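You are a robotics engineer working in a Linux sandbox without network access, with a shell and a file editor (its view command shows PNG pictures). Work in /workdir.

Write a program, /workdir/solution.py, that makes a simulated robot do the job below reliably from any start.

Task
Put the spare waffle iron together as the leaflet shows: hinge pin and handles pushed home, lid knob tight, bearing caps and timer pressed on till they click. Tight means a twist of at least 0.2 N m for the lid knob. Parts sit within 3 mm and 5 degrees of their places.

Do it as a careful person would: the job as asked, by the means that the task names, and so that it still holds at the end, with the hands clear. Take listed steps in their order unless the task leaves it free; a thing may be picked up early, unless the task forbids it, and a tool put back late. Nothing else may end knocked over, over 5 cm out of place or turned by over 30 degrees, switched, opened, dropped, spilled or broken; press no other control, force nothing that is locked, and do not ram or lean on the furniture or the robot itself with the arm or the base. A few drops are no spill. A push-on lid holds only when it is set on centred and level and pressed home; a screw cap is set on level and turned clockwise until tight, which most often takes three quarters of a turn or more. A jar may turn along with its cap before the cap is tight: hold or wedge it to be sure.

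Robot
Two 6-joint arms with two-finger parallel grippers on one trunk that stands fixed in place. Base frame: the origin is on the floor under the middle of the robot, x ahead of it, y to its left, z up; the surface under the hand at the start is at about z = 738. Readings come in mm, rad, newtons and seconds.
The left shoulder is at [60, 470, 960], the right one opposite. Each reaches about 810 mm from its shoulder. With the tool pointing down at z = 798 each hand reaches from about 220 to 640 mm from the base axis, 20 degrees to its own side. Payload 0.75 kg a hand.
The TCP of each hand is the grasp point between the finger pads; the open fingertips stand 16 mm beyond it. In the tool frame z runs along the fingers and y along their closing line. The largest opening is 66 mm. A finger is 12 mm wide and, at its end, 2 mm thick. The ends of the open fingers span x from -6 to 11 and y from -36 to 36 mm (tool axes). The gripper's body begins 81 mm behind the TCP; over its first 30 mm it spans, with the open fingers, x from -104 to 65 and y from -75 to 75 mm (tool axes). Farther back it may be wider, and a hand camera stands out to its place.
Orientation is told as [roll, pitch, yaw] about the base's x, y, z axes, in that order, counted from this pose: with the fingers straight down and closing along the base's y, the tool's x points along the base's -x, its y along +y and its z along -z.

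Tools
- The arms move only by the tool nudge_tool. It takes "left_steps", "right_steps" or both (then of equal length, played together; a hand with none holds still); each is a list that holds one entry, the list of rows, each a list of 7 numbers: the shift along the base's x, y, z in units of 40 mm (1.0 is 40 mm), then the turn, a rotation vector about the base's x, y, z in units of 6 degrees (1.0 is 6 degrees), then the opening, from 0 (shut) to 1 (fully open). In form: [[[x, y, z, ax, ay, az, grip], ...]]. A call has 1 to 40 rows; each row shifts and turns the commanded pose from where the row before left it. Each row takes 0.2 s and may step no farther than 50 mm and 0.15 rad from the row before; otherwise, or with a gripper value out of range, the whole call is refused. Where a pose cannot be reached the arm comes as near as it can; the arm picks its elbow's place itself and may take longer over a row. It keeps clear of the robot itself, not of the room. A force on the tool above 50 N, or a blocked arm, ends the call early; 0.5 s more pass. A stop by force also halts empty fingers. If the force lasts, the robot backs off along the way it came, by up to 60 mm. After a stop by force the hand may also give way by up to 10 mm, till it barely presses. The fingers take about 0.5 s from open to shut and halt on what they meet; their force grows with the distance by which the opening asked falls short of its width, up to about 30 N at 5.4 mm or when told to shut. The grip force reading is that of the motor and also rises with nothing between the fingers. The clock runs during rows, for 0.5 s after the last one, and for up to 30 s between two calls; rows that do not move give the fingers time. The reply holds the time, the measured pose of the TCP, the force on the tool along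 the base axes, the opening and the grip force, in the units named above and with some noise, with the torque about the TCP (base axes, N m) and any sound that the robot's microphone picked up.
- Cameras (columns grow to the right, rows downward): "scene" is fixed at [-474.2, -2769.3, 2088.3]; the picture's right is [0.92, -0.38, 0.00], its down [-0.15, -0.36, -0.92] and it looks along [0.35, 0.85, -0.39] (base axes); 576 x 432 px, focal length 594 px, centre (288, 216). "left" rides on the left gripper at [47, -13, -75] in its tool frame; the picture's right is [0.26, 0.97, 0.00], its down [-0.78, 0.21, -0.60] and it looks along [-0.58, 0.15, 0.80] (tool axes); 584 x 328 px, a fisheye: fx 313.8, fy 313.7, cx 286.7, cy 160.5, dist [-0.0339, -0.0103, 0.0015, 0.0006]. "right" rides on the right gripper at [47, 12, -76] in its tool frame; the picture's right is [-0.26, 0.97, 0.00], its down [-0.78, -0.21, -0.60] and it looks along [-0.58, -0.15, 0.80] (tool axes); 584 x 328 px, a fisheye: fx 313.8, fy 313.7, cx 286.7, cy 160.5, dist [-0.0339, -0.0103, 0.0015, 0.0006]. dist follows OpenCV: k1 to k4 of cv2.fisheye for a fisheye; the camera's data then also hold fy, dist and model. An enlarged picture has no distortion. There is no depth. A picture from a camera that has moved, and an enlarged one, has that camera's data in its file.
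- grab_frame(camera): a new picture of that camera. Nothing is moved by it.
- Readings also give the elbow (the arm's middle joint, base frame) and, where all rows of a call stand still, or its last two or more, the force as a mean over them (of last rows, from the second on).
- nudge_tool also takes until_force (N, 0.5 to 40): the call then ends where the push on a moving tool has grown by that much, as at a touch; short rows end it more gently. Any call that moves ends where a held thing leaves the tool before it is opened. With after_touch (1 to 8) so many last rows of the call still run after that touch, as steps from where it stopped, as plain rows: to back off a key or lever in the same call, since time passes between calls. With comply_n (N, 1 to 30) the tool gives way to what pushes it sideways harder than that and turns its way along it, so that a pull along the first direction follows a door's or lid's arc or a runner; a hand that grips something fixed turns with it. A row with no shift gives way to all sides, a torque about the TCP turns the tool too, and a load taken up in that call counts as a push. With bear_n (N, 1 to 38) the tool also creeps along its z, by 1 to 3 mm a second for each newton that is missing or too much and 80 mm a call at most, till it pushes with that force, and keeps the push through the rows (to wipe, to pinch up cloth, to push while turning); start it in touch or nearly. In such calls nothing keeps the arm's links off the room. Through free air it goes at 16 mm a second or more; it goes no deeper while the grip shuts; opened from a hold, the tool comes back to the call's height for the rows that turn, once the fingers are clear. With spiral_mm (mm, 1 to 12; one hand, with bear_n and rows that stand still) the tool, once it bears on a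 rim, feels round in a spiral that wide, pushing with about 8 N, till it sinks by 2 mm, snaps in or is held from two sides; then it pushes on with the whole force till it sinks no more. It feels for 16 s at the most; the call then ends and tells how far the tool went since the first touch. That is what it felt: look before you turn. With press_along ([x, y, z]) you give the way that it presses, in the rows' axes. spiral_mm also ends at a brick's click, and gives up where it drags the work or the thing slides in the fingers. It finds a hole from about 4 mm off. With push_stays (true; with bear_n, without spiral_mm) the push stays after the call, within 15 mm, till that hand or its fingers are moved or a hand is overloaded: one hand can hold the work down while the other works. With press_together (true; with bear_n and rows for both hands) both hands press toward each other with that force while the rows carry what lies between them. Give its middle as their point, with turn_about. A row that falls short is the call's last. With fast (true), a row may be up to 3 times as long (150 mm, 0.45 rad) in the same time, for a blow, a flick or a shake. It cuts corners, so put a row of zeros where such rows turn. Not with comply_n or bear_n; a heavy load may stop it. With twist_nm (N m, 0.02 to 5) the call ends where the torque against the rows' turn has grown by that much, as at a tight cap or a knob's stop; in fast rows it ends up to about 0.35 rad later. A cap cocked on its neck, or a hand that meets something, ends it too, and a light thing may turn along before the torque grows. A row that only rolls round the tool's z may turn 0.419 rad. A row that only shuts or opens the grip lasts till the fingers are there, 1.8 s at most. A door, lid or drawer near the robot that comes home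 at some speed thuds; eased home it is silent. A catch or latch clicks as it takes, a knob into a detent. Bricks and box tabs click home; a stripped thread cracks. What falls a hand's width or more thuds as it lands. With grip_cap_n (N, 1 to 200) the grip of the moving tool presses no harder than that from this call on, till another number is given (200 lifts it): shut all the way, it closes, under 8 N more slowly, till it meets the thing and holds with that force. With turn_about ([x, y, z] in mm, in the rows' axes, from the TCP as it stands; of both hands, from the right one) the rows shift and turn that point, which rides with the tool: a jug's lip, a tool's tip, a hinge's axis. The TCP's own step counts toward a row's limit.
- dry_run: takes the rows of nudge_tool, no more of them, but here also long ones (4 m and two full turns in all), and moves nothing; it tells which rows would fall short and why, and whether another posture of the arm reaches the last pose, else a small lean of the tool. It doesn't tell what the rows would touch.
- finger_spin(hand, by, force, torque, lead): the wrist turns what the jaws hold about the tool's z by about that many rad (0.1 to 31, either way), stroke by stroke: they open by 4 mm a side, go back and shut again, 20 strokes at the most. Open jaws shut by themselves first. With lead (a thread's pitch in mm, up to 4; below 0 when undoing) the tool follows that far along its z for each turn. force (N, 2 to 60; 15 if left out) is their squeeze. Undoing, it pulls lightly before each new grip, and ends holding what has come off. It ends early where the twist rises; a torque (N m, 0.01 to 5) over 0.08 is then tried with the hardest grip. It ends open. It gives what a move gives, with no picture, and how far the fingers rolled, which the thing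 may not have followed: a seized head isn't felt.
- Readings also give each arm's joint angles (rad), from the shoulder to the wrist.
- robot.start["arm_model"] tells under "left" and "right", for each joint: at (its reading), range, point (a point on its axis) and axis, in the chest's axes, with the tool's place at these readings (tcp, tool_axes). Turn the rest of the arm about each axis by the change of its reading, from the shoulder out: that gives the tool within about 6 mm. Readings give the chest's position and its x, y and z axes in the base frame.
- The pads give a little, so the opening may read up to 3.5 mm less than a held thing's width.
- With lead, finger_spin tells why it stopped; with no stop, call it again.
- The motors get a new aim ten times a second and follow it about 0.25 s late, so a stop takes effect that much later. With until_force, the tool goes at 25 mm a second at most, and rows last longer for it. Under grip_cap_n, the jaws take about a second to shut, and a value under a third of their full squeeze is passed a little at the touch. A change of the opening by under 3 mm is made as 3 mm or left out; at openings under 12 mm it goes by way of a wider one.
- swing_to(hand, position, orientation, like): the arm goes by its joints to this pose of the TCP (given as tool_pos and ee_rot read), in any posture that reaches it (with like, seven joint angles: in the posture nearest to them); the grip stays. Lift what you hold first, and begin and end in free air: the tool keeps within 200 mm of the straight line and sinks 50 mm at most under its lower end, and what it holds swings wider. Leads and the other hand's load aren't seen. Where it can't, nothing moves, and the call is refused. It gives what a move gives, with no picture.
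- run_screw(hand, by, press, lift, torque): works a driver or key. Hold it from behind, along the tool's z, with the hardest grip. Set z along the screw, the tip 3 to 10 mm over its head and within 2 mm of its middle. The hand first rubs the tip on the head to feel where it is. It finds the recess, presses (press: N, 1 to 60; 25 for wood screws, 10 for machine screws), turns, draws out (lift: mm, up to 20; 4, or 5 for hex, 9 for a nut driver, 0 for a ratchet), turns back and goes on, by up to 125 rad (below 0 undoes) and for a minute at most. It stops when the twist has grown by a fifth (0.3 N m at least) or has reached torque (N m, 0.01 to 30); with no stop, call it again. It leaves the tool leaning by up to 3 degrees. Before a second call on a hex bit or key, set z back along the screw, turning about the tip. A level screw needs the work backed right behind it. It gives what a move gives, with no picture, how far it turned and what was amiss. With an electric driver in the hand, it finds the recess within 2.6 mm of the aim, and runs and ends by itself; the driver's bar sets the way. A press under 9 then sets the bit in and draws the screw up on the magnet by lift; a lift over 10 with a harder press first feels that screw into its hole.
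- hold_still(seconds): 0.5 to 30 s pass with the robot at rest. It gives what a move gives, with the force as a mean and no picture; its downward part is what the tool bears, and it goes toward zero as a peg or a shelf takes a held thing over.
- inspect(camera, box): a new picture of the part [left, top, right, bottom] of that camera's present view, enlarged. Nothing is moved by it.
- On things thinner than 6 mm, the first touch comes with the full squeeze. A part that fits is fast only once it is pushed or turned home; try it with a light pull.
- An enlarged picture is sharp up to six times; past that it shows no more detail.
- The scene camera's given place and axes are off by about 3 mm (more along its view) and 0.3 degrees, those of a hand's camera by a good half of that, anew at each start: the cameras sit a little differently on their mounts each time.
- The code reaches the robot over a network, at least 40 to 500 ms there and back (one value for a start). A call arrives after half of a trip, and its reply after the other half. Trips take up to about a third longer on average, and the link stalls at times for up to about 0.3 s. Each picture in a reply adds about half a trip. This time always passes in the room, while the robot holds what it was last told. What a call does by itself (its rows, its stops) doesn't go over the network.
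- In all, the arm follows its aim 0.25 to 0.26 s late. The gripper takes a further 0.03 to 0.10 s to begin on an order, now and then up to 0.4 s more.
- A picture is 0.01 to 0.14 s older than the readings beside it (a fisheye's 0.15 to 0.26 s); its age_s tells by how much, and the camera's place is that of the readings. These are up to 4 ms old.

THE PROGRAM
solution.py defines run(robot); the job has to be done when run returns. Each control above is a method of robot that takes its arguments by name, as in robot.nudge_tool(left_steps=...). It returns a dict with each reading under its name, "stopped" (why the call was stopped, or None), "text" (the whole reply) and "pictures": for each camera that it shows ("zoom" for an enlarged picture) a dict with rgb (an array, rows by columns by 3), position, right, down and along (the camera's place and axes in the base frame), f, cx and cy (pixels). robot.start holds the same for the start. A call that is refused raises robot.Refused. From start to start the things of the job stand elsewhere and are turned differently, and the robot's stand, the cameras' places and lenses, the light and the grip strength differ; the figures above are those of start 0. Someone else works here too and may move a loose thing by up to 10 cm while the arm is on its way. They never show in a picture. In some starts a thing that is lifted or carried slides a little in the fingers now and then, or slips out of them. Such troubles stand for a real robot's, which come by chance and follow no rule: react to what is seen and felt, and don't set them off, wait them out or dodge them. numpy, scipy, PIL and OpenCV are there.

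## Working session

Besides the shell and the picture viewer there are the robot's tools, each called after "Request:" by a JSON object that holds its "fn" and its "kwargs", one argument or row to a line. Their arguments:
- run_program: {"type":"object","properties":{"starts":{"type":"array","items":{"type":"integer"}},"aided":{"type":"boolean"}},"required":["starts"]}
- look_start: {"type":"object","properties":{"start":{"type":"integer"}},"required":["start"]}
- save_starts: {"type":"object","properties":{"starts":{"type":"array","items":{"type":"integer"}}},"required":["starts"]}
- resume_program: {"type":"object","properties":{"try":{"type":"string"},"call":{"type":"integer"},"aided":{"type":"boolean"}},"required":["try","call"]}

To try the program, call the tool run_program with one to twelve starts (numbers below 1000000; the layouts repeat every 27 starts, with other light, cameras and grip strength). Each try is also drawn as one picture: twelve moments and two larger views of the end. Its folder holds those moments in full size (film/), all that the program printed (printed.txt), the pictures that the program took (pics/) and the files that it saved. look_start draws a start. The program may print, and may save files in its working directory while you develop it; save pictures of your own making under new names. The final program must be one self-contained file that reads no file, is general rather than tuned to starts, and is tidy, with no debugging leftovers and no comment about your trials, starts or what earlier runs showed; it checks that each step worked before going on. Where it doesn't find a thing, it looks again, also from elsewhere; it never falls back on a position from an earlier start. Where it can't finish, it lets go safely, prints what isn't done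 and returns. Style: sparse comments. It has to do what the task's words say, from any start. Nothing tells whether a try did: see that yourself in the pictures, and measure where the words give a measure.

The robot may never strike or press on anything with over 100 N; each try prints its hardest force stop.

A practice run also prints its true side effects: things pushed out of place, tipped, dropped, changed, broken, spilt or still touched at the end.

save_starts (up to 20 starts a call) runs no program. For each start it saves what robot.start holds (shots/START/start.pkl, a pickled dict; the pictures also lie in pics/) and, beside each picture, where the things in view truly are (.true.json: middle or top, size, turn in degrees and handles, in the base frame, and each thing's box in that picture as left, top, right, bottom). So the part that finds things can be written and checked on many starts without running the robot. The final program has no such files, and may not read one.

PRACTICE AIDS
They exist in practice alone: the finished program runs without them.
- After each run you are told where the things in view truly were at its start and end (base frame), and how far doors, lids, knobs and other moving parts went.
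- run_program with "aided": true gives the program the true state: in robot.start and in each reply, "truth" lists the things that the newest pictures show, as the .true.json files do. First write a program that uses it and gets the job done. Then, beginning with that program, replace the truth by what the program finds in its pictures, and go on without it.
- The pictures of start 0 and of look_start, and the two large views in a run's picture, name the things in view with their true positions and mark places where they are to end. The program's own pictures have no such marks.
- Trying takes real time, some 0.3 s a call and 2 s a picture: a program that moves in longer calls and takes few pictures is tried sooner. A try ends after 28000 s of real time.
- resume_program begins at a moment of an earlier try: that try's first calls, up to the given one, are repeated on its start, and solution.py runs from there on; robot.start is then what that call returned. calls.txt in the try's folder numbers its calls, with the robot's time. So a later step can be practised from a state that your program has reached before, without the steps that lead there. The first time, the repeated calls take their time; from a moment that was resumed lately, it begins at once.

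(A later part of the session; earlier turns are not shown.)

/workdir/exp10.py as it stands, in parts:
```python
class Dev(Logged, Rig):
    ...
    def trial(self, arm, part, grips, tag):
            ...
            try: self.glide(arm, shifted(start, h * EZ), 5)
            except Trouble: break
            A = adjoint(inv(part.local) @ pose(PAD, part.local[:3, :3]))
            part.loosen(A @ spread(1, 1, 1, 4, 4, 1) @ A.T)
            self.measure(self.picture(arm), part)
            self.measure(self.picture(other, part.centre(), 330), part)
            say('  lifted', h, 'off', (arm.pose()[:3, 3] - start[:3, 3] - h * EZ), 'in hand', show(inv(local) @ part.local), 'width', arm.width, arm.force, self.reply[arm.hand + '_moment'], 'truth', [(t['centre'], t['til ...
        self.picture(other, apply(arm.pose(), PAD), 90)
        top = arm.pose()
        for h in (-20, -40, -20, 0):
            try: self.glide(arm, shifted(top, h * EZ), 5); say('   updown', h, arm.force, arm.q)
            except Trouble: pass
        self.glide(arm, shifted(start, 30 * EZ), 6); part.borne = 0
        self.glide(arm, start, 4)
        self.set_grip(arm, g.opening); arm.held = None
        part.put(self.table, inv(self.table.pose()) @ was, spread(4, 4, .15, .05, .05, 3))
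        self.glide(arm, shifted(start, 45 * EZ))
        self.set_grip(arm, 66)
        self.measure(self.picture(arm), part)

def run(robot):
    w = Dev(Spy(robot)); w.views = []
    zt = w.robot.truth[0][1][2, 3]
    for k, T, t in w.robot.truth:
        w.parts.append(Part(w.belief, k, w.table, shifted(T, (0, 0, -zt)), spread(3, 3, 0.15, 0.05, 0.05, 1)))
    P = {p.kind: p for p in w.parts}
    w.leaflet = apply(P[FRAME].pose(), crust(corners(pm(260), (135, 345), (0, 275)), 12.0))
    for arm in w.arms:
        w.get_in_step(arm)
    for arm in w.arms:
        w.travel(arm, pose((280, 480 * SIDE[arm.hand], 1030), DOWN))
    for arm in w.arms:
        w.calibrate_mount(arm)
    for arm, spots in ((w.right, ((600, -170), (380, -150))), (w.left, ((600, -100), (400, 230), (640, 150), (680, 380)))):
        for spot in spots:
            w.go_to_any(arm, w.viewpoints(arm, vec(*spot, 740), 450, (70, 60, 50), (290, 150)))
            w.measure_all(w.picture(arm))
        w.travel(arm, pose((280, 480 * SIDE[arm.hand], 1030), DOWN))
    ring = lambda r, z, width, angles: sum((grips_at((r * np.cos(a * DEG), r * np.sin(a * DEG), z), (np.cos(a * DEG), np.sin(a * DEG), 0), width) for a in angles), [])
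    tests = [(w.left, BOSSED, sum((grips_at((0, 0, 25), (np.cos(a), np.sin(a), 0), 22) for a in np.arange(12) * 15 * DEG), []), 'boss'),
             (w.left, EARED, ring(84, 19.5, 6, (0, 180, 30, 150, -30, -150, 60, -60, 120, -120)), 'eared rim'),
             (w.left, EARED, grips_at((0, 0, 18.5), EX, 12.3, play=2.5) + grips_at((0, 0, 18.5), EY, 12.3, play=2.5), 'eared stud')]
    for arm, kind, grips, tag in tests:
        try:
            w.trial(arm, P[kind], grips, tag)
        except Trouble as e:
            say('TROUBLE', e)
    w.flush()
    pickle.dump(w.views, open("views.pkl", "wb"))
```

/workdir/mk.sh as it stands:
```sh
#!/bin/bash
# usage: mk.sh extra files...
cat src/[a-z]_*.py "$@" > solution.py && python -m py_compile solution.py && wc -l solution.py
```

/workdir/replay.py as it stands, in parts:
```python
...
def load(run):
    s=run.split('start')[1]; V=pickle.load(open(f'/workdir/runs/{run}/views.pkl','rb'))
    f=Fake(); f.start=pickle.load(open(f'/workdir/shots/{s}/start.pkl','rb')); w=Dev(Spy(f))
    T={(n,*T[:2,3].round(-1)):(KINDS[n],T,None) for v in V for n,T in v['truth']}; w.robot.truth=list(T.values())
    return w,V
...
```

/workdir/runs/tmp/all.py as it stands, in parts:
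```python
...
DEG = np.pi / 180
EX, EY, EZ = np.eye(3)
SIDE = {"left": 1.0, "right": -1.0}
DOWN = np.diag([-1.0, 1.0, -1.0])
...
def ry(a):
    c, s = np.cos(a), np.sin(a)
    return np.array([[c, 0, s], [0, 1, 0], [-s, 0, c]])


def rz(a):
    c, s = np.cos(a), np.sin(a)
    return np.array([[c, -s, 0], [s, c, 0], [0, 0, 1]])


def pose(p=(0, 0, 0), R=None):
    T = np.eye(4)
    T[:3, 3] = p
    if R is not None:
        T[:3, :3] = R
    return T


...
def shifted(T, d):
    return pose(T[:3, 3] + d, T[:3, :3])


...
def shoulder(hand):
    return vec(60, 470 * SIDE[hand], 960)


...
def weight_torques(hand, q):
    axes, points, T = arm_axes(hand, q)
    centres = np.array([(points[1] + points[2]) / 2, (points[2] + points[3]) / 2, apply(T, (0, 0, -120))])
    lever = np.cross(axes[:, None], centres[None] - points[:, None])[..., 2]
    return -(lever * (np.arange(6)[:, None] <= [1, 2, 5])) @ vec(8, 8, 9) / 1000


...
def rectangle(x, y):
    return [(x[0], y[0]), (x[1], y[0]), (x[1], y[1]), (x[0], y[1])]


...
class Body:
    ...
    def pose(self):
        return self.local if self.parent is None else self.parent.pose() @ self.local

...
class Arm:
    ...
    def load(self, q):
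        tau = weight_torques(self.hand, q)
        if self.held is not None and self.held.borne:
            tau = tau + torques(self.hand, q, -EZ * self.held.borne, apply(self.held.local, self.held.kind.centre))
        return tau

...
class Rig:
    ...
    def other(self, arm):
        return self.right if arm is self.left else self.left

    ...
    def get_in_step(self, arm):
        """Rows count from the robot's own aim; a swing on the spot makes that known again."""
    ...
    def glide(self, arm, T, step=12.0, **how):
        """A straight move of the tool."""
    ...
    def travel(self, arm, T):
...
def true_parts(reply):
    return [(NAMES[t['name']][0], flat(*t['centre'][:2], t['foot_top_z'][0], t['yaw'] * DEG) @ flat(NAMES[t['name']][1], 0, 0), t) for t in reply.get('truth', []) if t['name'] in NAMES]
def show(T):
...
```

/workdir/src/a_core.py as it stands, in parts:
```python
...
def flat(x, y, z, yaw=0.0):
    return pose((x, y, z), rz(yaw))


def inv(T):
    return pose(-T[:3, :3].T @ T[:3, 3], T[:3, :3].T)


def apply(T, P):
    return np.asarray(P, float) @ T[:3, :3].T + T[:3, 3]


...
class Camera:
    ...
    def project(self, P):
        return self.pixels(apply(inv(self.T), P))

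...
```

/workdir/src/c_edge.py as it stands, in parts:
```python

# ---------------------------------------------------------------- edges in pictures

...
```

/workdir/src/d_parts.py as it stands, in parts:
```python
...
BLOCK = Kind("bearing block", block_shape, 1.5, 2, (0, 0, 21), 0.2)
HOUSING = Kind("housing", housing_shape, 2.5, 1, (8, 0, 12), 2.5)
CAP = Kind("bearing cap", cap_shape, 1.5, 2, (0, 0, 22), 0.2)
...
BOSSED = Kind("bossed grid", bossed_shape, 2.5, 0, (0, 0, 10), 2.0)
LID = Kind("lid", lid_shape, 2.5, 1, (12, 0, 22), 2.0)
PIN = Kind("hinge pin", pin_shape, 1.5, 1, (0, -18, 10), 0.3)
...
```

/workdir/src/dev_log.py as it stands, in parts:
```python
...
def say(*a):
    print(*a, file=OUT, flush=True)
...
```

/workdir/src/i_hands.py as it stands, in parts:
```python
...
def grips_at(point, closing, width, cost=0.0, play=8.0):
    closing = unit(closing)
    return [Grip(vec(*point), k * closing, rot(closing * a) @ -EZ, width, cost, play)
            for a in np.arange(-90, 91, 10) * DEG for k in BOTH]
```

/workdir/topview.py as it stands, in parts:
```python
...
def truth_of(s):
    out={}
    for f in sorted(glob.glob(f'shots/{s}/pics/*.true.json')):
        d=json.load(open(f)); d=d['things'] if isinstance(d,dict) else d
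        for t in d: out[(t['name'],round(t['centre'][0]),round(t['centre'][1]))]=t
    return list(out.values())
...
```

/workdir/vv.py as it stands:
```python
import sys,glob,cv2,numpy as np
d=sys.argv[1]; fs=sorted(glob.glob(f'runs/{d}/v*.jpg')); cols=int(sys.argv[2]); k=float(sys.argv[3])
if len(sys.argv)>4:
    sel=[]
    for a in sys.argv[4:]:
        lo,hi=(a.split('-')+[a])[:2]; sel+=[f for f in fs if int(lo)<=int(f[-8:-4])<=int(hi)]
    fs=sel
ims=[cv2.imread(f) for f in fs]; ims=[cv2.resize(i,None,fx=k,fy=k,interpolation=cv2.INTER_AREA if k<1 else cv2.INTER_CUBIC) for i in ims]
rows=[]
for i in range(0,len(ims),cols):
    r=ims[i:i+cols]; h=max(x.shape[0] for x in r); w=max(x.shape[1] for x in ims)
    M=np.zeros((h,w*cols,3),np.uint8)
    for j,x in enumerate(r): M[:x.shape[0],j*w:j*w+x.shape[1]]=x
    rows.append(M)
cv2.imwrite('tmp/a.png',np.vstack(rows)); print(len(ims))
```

View /workdir/tmp/a.png

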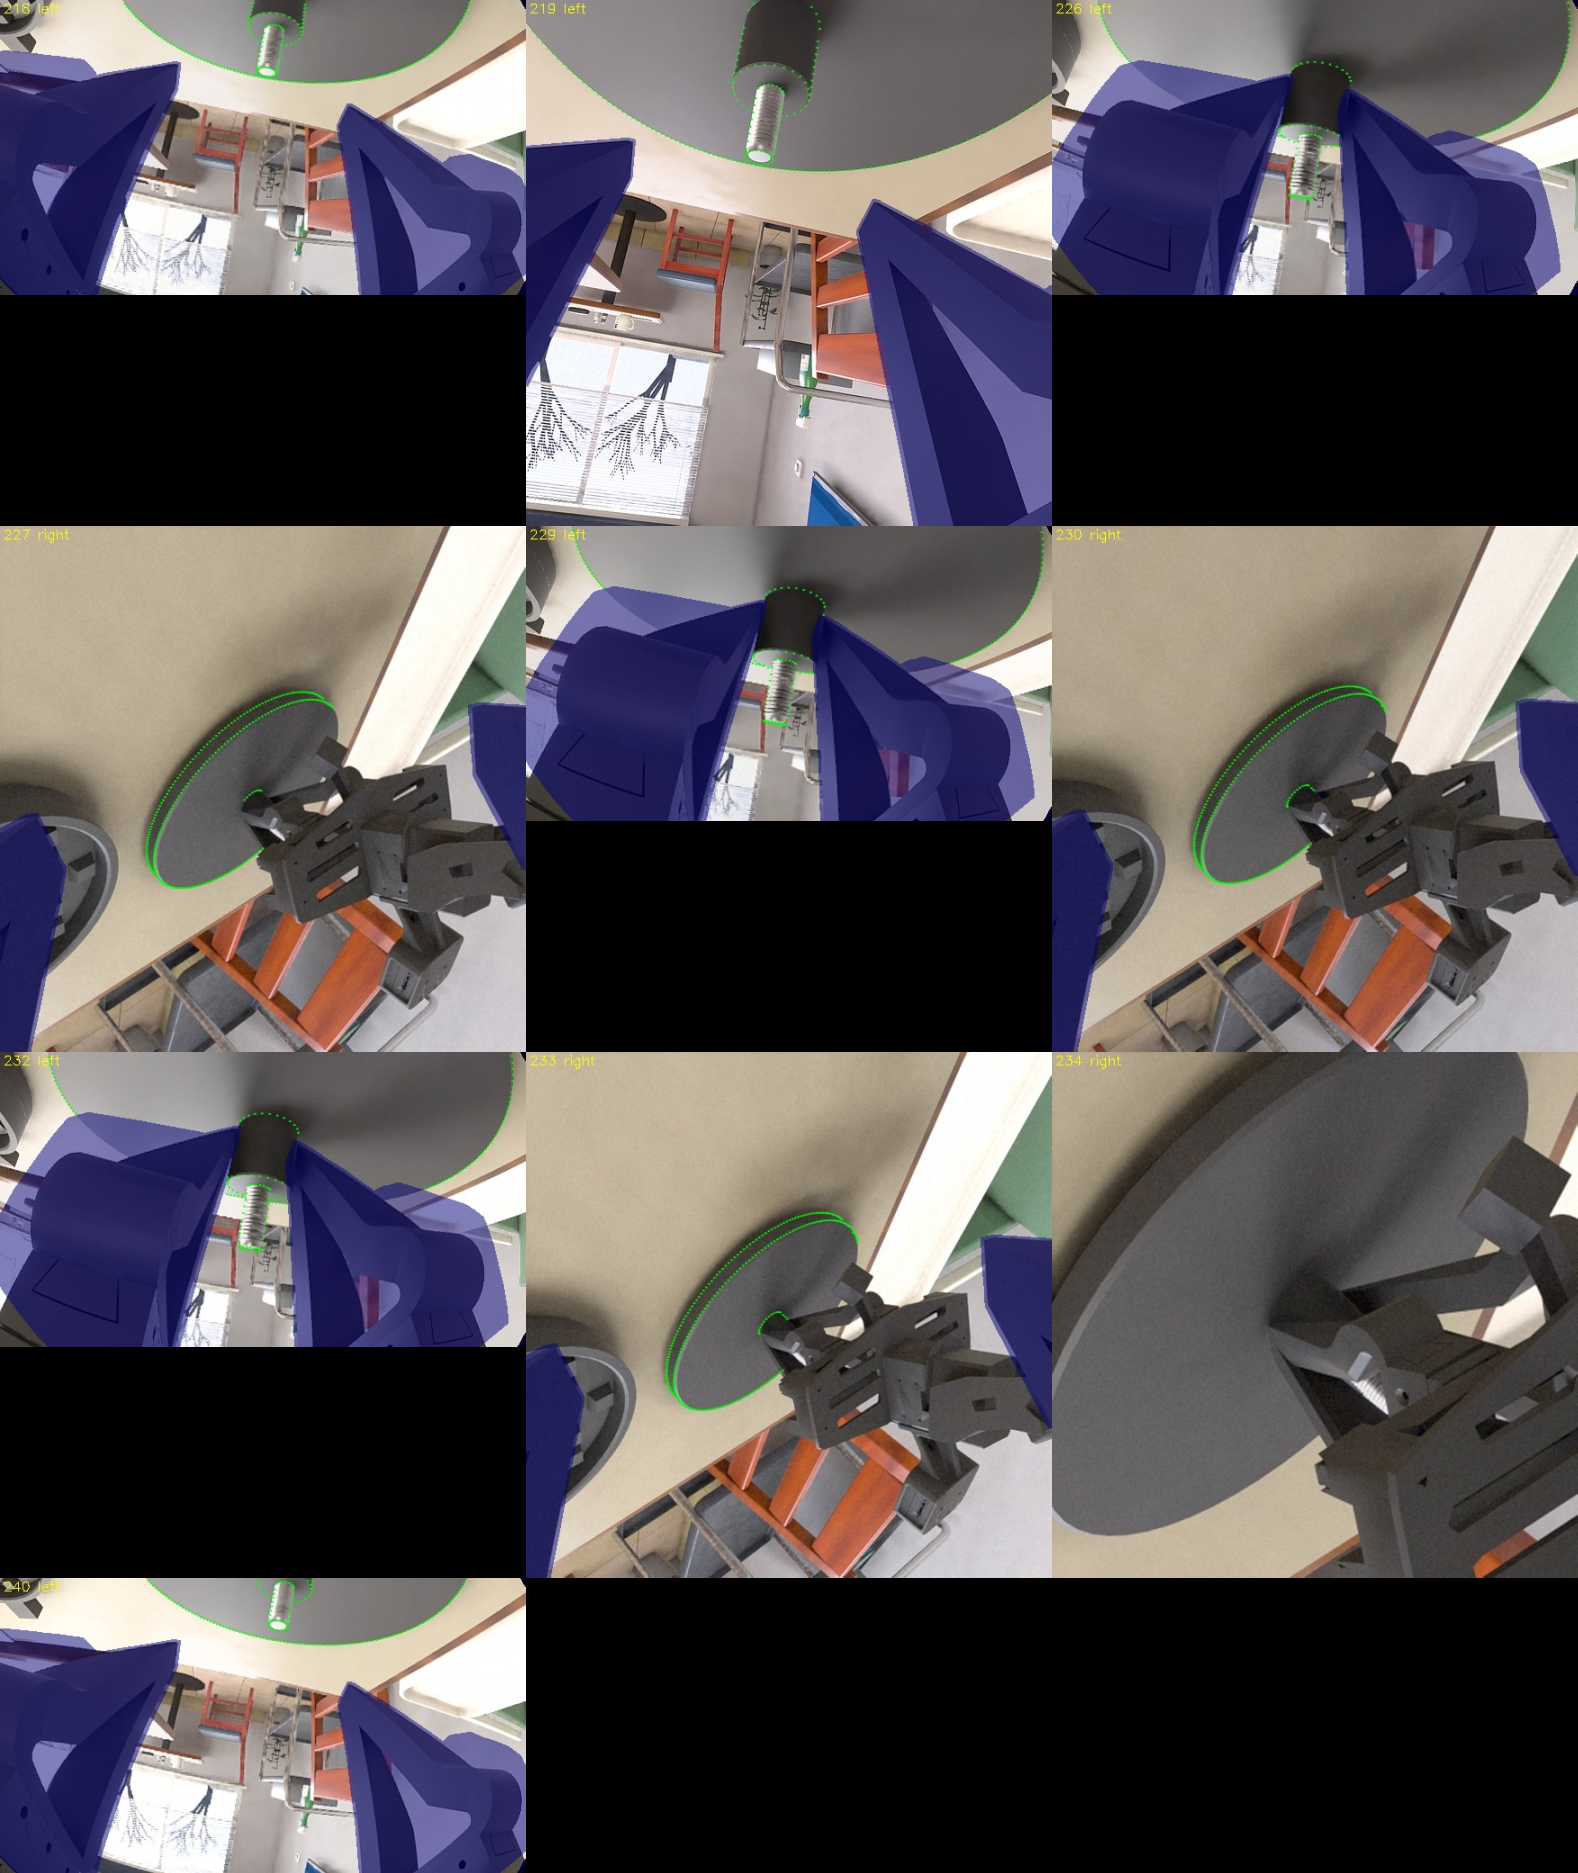

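```bash
cd /workdir && python - <<'E'
s=open('exp10.py').read()
a=s.index("        top = arm.pose()"); b=s.index("        self.glide(arm, shifted(start, 30 * EZ), 6); part.borne = 0")
s=s[:a]+'''        self.travel(other, pose((280, 480 * SIDE[other.hand], 1030), DOWN))
        top = arm.pose(); sh = shoulder(arm.hand)
        self.glide(arm, shifted(start, 110 * EZ), 8)
        b0 = np.arctan2(*(top[:3, 3] - sh)[1::-1])
        plan = ((450, 0), (500, 0), (540, 0), (570, 0), (590, 0), (620, 20)) if part.kind is LID else ((590, 0), (620, 15), (650, 25), (670, 35), (690, 40), (710, 45))
        for r, tilt in plan:
            b = 0.0 if part.kind is LID else b0
            T = pose((sh[0] + r * np.cos(b), sh[1] + r * np.sin(b), 900 if part.kind is LID else 880), rz(b) @ ry(-tilt * DEG) @ rz(-b) @ top[:3, :3])
            try:
                self.glide(arm, T, 10)
                for h in (-25, 0, 20):
                    self.glide(arm, shifted(T, h * EZ), 5); say('   updown r', r, h, 'off', arm.pose()[:3, 3] - shifted(T, h * EZ)[:3, 3], arm.force, arm.q, 'tau', arm.load(arm.q)[1:3], weight_torques(arm.hand, arm.q)[1], 'bias', arm.bias[1:3] / DEG)
            except Trouble as e: say('T', r, e)
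        self.get_in_step(arm)
        self.glide(arm, shifted(start, 110 * EZ), 8)
'''+s[b:]
a=s.index("    tests = ["); b=s.index("    for arm, kind, grips, tag in tests")
s=s[:a]+'''    tests = [(w.left, BOSSED, sum((grips_at((0, 0, 25), (np.cos(a), np.sin(a), 0), 22) for a in np.arange(12) * 15 * DEG), []), 'boss'),
             (w.right, LID, grips_at((48, 0, 43), EY, 22.6), 'lid clip')]
'''+s[b:]
s=s.replace("((600, -170), (380, -150))","((600, -170), (380, -150), (390, -560))")
open('exp11.py','w').write(s)
E
sed -i 's/^PAN = .*/PAN = Kind("drip pan", pan_shape, 3, 2, (0, 0, 4), 2.0)/; s/(8, 0, 12), 2.5)/(8, 0, 12), 5.5)/; s/(12, 0, 22), 2.0)/(12, 0, 22), 5.5)/' src/d_parts.py
./mk.sh src/dev_log.py exp11.py
```

```text
1590 solution.py
```

Request:
{"fn": "run_program", "kwargs": {
  "starts": [24],
  "aided": true
}}

```text
start 24: the program ran to its end; ended at 281 s after 131 calls; force stops 3, the hardest at 50 N; side effects: none; picture: runs/015_start24/film.png
truly, at the start (base frame, mm): waffle iron frame middle [633.0, -211.0, 801.0], turned -84.0 degrees; drip pan middle [691.0, -685.0, 765.0], turned -79.0 degrees; bearing block middle [437.0, -111.0, 769.0], turned -101.0 degrees; bearing block middle [483.0, -187.0, 769.0], turned -83.0 degrees; iron housing middle [367.0, 201.0, 774.0], turned -83.0 degrees; eared waffle grid middle [614.0, 105.0, 762.0], turned -84.0 degrees; bossed waffle grid middle [598.0, 346.0, 778.0], turned -77.0 degrees; iron lid middle [440.0, -622.0, 772.0], turned -85.0 degrees; hinge pin middle [359.0, -319.0, 759.0], turned -109.0 degrees; iron handle middle [478.0, -350.0, 759.0], turned -101.0 degrees; iron handle middle [589.0, -448.0, 759.0], turned -9.0 degrees; bearing cap middle [454.0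, -45.0, 767.0], turned -74.0 degrees; bearing cap middle [315.0, -118.0, 767.0], turned -178.0 degrees; lid knob middle [429.0, -172.0, 760.0], turned 180.0 degrees; clip-on timer middle [705.0, -468.0, 759.0], turned -68.0 degrees
truly, at the end (base frame, mm): waffle iron frame middle [633.0, -211.0, 801.0], turned -84.0 degrees; drip pan middle [690.0, -685.0, 765.0], turned -79.0 degrees; bearing block middle [437.0, -111.0, 769.0], turned -101.0 degrees; bearing block middle [483.0, -187.0, 769.0], turned -83.0 degrees; iron housing middle [367.0, 201.0, 774.0], turned -83.0 degrees; eared waffle grid middle [614.0, 105.0, 762.0], turned -84.0 degrees; bossed waffle grid middle [598.0, 347.0, 778.0], turned -76.0 degrees; iron lid middle [436.0, -627.0, 772.0], turned -91.0 degrees; hinge pin middle [359.0, -319.0, 759.0], turned -109.0 degrees; iron handle middle [478.0, -350.0, 759.0], turned -101.0 degrees; iron handle middle [579.0, -453.0, 759.0], turned -18.0 degrees; bearing cap middle [454.0, -45.0, 767.0], turned -74.0 degrees; bearing cap middle [315.0, -118.0, 767.0], turned -178.0 degrees; lid knob middle [429.0, -172.0, 760.0], turned 180.0 degrees; clip-on timer middle [705.0, -468.0, 759.0], turned -68.0 degrees
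truly, parts that move: high chair tray turns from 0 (shut) to 95 (open) degrees: -0 at the start, -0 to -0 on the way, -0 at the end
```

```bash
cd /workdir && grep "=====\|lifted 70\|!!\|updown\|no grip\|TROU\|^T" runs/015_start24/out.txt | cut -c1-200
```

```text
===== boss call 28
  lifted 70 off [ 0.49 -0.63 -0.16] in hand (0.6 -0.6 0.2 | 0.4 -0.1 1.7) width 21.0 [ 2.48 -0.74 -9.32] [0.06, -0.27, 0.02] truth [([599.0, 346.0, 847.0], 0)]
   updown r 590 -25 off [ 1.8  -1.33  1.62] [ 0.72 -0.19  1.68] [ 0.2   1.05  0.52  0.08  1.55 -0.06] tau [11.17  4.51] 9.998163139367646 bias [-0.38 -0.46]
   updown r 590 0 off [-1.73  0.9  -9.54] [ 0.14 -0.15 -8.04] [ 0.2   1.04  0.48  0.07  1.62 -0.05] tau [11.15  4.48] 9.977658460736 bias [-0.38  1.11]
T 590 the left hand does not reach
   updown r 620 -25 off [0.37 0.57 3.99] [-3.86  0.69  0.38] [ 0.2   0.88  0.85  0.07  1.12 -0.06] tau [10.96  4.75] 9.71678506354379 bias [-0.13 -0.1 ]
   updown r 620 0 off [-1.96  0.99 -7.57] [ 3.07 -0.43 -9.83] [ 0.2   0.88  0.82  0.08  1.18 -0.05] tau [10.95  4.76] 9.712674019160866 bias [0.31 0.38]
   updown r 620 20 off [ 0.34 -0.04  2.67] [10.29 -1.66 -8.09] [ 0.2   0.86  0.76  0.08  1.24 -0.06] tau [10.93  4.81] 9.686791179943631 bias [0.19 0.38]
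   updown r 650 -25 off [ 0.3  -1.36 -0.71] [ 3.08 -0.97  2.05] [ 0.2   0.89  0.91  0.07  0.89 -0.06] tau [11.12  4.9 ] 9.800293100886208 bias [-0.19 -0.36]
   updown r 650 0 off [-2.44  0.35 -7.26] [ 1.22 -0.96 -9.49] [ 0.2   0.87  0.87  0.08  0.97 -0.06] tau [11.09  4.92] 9.782793416501406 bias [0.2  0.04]
   updown r 650 20 off [-0.89  1.6  -3.71] [ 2.97 -0.51 -9.73] [ 0.2   0.86  0.82  0.07  1.02 -0.06] tau [11.08  4.96] 9.771894113426805 bias [0.49 0.05]
   updown r 670 -25 off [1.52 0.35 6.01] [-0.94  0.87  1.5 ] [ 0.2   0.86  1.    0.07  0.64 -0.05] tau [11.12  5.  ] 9.749452402043472 bias [-0.01 -0.32]
   updown r 670 0 off [-2.43 -1.28 -7.87] [  2.75  -0.58 -10.19] [ 0.2   0.84  0.99  0.08  0.7  -0.06] tau [11.07  5.01] 9.715466898511565 bias [0.36 0.27]
   updown r 670 20 off [ 0.18 -0.89 -0.81] [  2.9   -0.35 -10.17] [ 0.2   0.82  0.94  0.07  0.76 -0.05] tau [11.08  5.09] 9.714246855120008 bias [ 0.73 -0.16]
   updown r 690 -25 off [ 0.69  0.29 -1.34] [-8.09  1.24  0.24] [ 0.2   0.91  0.96  0.08  0.56 -0.05] tau [11.35  5.06] 9.945893432055788 bias [-0.01 -0.44]
   updown r 690 0 off [-2.09  0.95 -9.14] [  2.79  -1.13 -10.7 ] [ 0.2   0.88  0.95  0.08  0.61 -0.07] tau [11.29  5.09] 9.89240984064695 bias [0.39 0.3 ]
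   updown r 690 20 off [0.48 1.47 1.81] [ 2.2  -0.16 -9.95] [ 0.2   0.86  0.9   0.06  0.68 -0.04] tau [11.29  5.18] 9.882326870690694 bias [ 0.49 -0.11]
   updown r 710 -25 off [ 1.18 -0.59  2.18] [-9.28  1.35  0.82] [ 0.2   0.96  0.9   0.08  0.48 -0.06] tau [11.59  5.15] 10.139208386358938 bias [-0.05 -0.54]
   updown r 710 0 off [-0.98  0.18 -9.58] [  2.69  -0.76 -10.8 ] [ 0.2   0.94  0.89  0.08  0.53 -0.06] tau [11.56  5.18] 10.10943803117553 bias [ 0.73 -0.54]
   updown r 710 20 off [-1.   -0.95 -0.7 ] [  3.66  -1.04 -10.24] [ 0.2   0.9   0.87  0.09  0.58 -0.07] tau [11.51  5.25] 10.056720549419838 bias [ 0.66 -0.18]
===== lid clip call 82
  lifted 70 off [-0.59 -0.12  0.3 ] in hand (0.6 -1.0 -0.8 | -0.4 0.7 -0.6) width 23.8 [  1.09  -0.75 -13.97] [-0.24, -0.27, -0.02] truth [([439.0, -623.0, 842.0], 0)]
   updown r 450 -25 off [ 2.57 -0.91  3.8 ] [ 1.77  0.16 -0.47] [ 0.01  0.43  1.58 -0.02  1.13  1.48] tau [9.77 5.  ] 7.301017970809995 bias [-0.13 -0.41]
   updown r 450 0 off [-2.65 -0.45 -5.01] [  2.15   0.14 -13.39] [ 0.01  0.41  1.56 -0.01  1.19  1.49] tau [9.67 5.06] 7.230969351866003 bias [0.25 0.03]
   updown r 450 20 off [ 1.07 -0.37 -0.47] [  2.56  -0.37 -13.31] [ 0.01  0.38  1.52 -0.02  1.25  1.48] tau [9.65 5.23] 7.196874170710495 bias [ 0.4  -0.05]
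   updown r 500 -25 off [ 6.6  -2.82  9.49] [ 1.64 -1.4   4.97] [ 0.    0.59  1.29 -0.02  1.24  1.49] tau [11.03  5.3 ] 8.269515950027682 bias [-0.68 -0.71]
   updown r 500 0 off [-5.12  2.69 -9.43] [  2.89  -0.41 -11.23] [ 0.01  0.58  1.29 -0.02  1.31  1.49] tau [10.89  5.22] 8.197494331580657 bias [ 0.02 -0.02]
   updown r 500 20 off [-0.84  1.59 -3.32] [  3.05   0.21 -13.28] [ 0.01  0.56  1.24 -0.02  1.36  1.48] tau [10.9   5.36] 8.181402027334846 bias [ 0.45 -0.06]
   updown r 540 -25 off [ 4.44 -1.98  7.74] [-0.55 -0.64  2.94] [ 0.    0.73  1.04 -0.01  1.35  1.48] tau [11.96  5.46] 8.986757259831235 bias [-0.83 -0.33]
   updown r 540 0 off [-3.54  0.1  -8.97] [ -0.61  -0.29 -11.81] [ 0.01  0.73  1.01 -0.02  1.43  1.48] tau [11.9   5.39] 8.973849287357043 bias [-0.27  0.4 ]
   updown r 540 20 off [-0.31  0.73 -4.39] [  4.4    0.43 -12.75] [ 0.01  0.73  0.94 -0.02  1.5   1.48] tau [11.94  5.46] 8.996291135076484 bias [ 0.56 -0.02]
   updown r 570 -25 off [ 1.94 -0.57  2.89] [-4.04  0.33 -0.23] [ 0.01  0.89  0.76 -0.02  1.49  1.48] tau [12.71  5.52] 9.585925350341498 bias [-0.77  0.34]
   updown r 570 0 off [-2.28 -0.37 -7.05] [  1.24  -0.13 -11.92] [ 0.01  0.89  0.71 -0.02  1.56  1.48] tau [12.67  5.49] 9.574448498798786 bias [-0.41  1.02]
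   updown r 570 20 off [-0.17  0.13  0.63] [ -8.61  -0.05 -11.24] [ 0.01  0.89  0.62 -0.02  1.64  1.48] tau [12.68  5.5 ] 9.576789095299423 bias [-0.41  0.89]
T 590 the right hand does not reach
   !! call 119 nudge_tool {'stopped': 'stopped in row 4 (right hand): the force on the tool passed its limit at 50 N (the readings are from after the stop); the commanded pose is now the measured one'
   !! call 120 nudge_tool {'stops so far': '1, the hardest at 50 N'}
   updown r 620 -25 off [-0.1  -5.26 -1.09] [23.35 -1.24 -3.2 ] [-0.    0.8   0.98 -0.02  1.01  1.47] tau [12.91  6.08] 9.467470269821712 bias [-0.47  1.12]
   !! call 121 nudge_tool {'stops so far': '1, the hardest at 50 N'}
   updown r 620 0 off [ -4.97   3.05 -19.4 ] [ 11.15  -0.23 -15.47] [ 0.01  0.8   0.95 -0.02  1.07  1.49] tau [12.87  6.05] 9.460054628460789 bias [0.45 2.8 ]
   !! call 122 nudge_tool {'stops so far': '1, the hardest at 50 N'}
   updown r 620 20 off [ -1.33   1.45 -16.23] [ 28.7    0.2  -18.13] [ 0.01  0.8   0.87 -0.02  1.15  1.49] tau [12.94  6.12] 9.507238504754746 bias [2.01 2.74]
   !! call 123 swing_to {'stops so far': '1, the hardest at 50 N'}
   !! call 124 nudge_tool {'stopped': 'stopped in row 3 (right hand): the force on the tool passed its limit at 50 N (the readings are from after the stop); the commanded pose is now the measured one'
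   !! call 125 nudge_tool {'stopped': 'stopped in row 6 (right hand): the force on the tool passed its limit at 50 N (the readings are from after the stop); the commanded pose is now the measured one'
   !! call 126 nudge_tool {'stops so far': '3, the hardest at 50 N'}
   !! call 127 nudge_tool {'stops so far': '3, the hardest at 50 N'}
   !! call 128 nudge_tool {'stops so far': '3, the hardest at 50 N'}
   !! call 129 nudge_tool {'stops so far': '3, the hardest at 50 N'}
   !! call 130 nudge_tool {'stops so far': '3, the hardest at 50 N'}
```

```bash
cd /workdir && rm -f tmp/a.png; python vv.py 014_start24 3 1.0 61 93 101 62 94 80; grep "v6[12] \|v9[34] " runs/014_start24/out.txt | grep eared | cut -c1-200
```

```text
6
    v61 l eared grid    ok  m0.84 n275 s 1.1 d(-1.0 -1.3 -0.7 | -0.1 0.0 -0.1) err [-0.7   2.08 -0.88] -0.0
    v62 l eared grid    ok  m0.86 n196 s 1.0 d(-0.2 -0.0 0.2 | -0.0 -0.0 0.0) err [-0.72  2.47 -0.8 ] 0.0
    v93 l eared grid    ok  m0.87 n400 s 0.4 d(0.0 1.0 -0.1 | -0.1 -0.0 -0.0) err [ 0.64  2.91 -0.96] 0.2
    v94 l eared grid    ok  m0.83 n400 s 1.2 d(0.3 -0.2 0.2 | -0.0 -0.0 0.0) err [ 0.59  2.7  -0.93] 0.2
```

View /workdir/tmp/a.png

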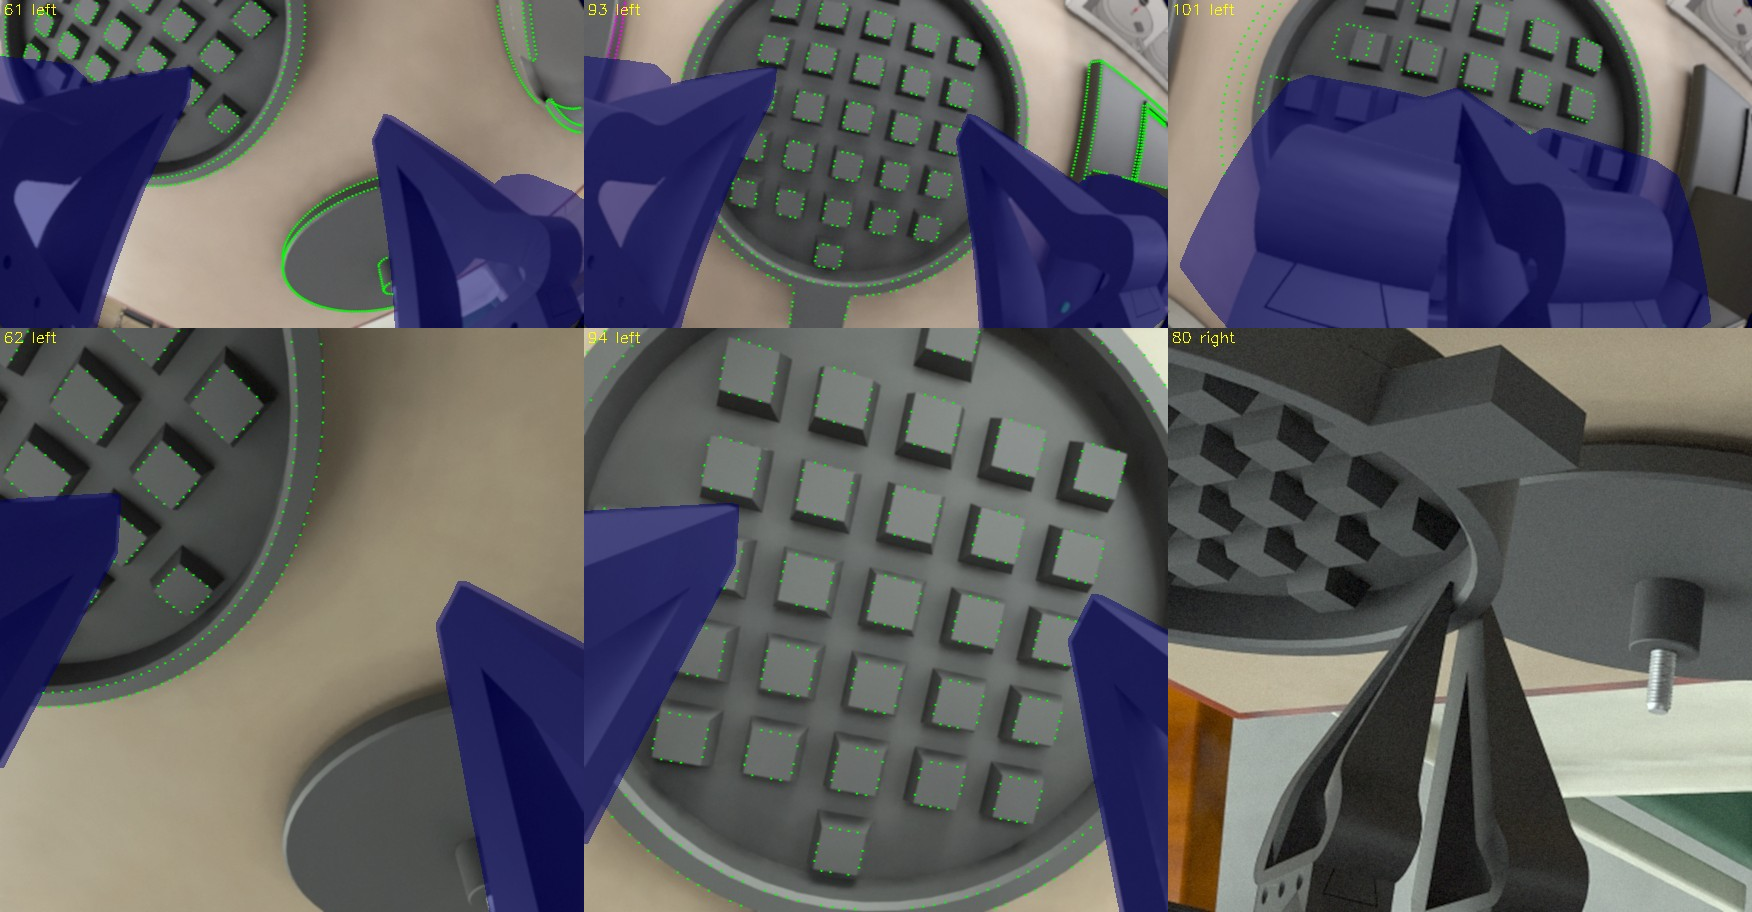

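```bash
cd /workdir && cat > tmp/te.py <<'E'
import sys; sys.path.insert(0,'/workdir')
exec(open('/workdir/src/a_core.py').read())
import pickle
from topview import truth_of
ims=[]
for s in (0,4,5,8,9,11,14,19,20,26):
    st=pickle.load(open(f'/workdir/shots/{s}/start.pkl','rb')); ts=truth_of(s)
    f=[t for t in ts if t['name']=='waffle iron frame'][0]; F=flat(*f['centre'][:2],f['foot_top_z'][0],f['yaw']*DEG)
    cam=Camera(st['pictures']['scene'])
    u,v=np.meshgrid(np.arange(-1000,1100,2.5),np.arange(500,-550,-2.5))
    uv=cam.project(apply(F,np.dstack([u,v,0*u]))).astype(np.float32)
    im=cv2.remap(cam.rgb,uv[...,0],uv[...,1],cv2.INTER_CUBIC)
    px=lambda x,y:(int((x+1000)/2.5),int((500-y)/2.5))
    lo=np.array([9e9,9e9]);hi=-lo
    for t in ts:
        if t['name']=='leaflet' or 'chair' in t['name']: continue
        T=inv(F)@flat(*t['centre'][:2],0,t['yaw']*DEG); w,h=t['size'][:2]
        P=apply(T,[(a*w/2,b*h/2,0) for a,b in ((-1,-1),(1,-1),(1,1),(-1,1))])[:,:2]
        cv2.polylines(im,[np.array([px(*p) for p in P])],True,(0,255,0),1); lo=np.minimum(lo,P.min(0)); hi=np.maximum(hi,P.max(0))
    cv2.rectangle(im,px(*lo),px(*hi),(255,255,0),1); cv2.putText(im,str(s),(5,20),0,0.7,(255,255,0),2)
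    print(s,lo.round(),hi.round(),[ (t['name'][:9],t['yaw']) for t in ts if t['name'] in('waffle iron frame','leaflet','iron lid','iron housing')])
    ims.append(im[...,::-1])
cv2.imwrite('/workdir/tmp/a.png',np.vstack([np.hstack(ims[i:i+2]) for i in range(0,10,2)]))
E
rm -f tmp/a.png; python tmp/te.py
```

```text
0 [-655. -337.] [628. 260.] [('waffle ir', -84.0), ('iron hous', 95.0), ('iron lid', -77.0)]
4 [-645. -365.] [626. 208.] [('waffle ir', -90.0), ('iron hous', -91.0), ('iron lid', -90.0)]
5 [-621. -354.] [607. 201.] [('waffle ir', -92.0), ('iron hous', -93.0), ('iron lid', -90.0)]
8 [-591. -339.] [568. 216.] [('waffle ir', -95.0), ('iron hous', -93.0), ('iron lid', -93.0)]
9 [-653. -352.] [591. 246.] [('waffle ir', -95.0), ('iron hous', -95.0), ('iron lid', -94.0)]
11 [-674. -350.] [605. 228.] [('waffle ir', -97.0), ('iron hous', -95.0), ('iron lid', -99.0)]
14 [-637. -341.] [621. 269.] [('waffle ir', -97.0), ('iron hous', -95.0), ('iron lid', -92.0)]
19 [-632. -351.] [583. 198.] [('waffle ir', -86.0), ('iron hous', -84.0), ('iron lid', -89.0)]
20 [-646. -366.] [589. 210.] [('waffle ir', -99.0), ('iron hous', -96.0), ('iron lid', -94.0)]
26 [-615. -342.] [634. 201.] [('waffle ir', -90.0), ('iron hous', -90.0), ('iron lid', -88.0)]
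```

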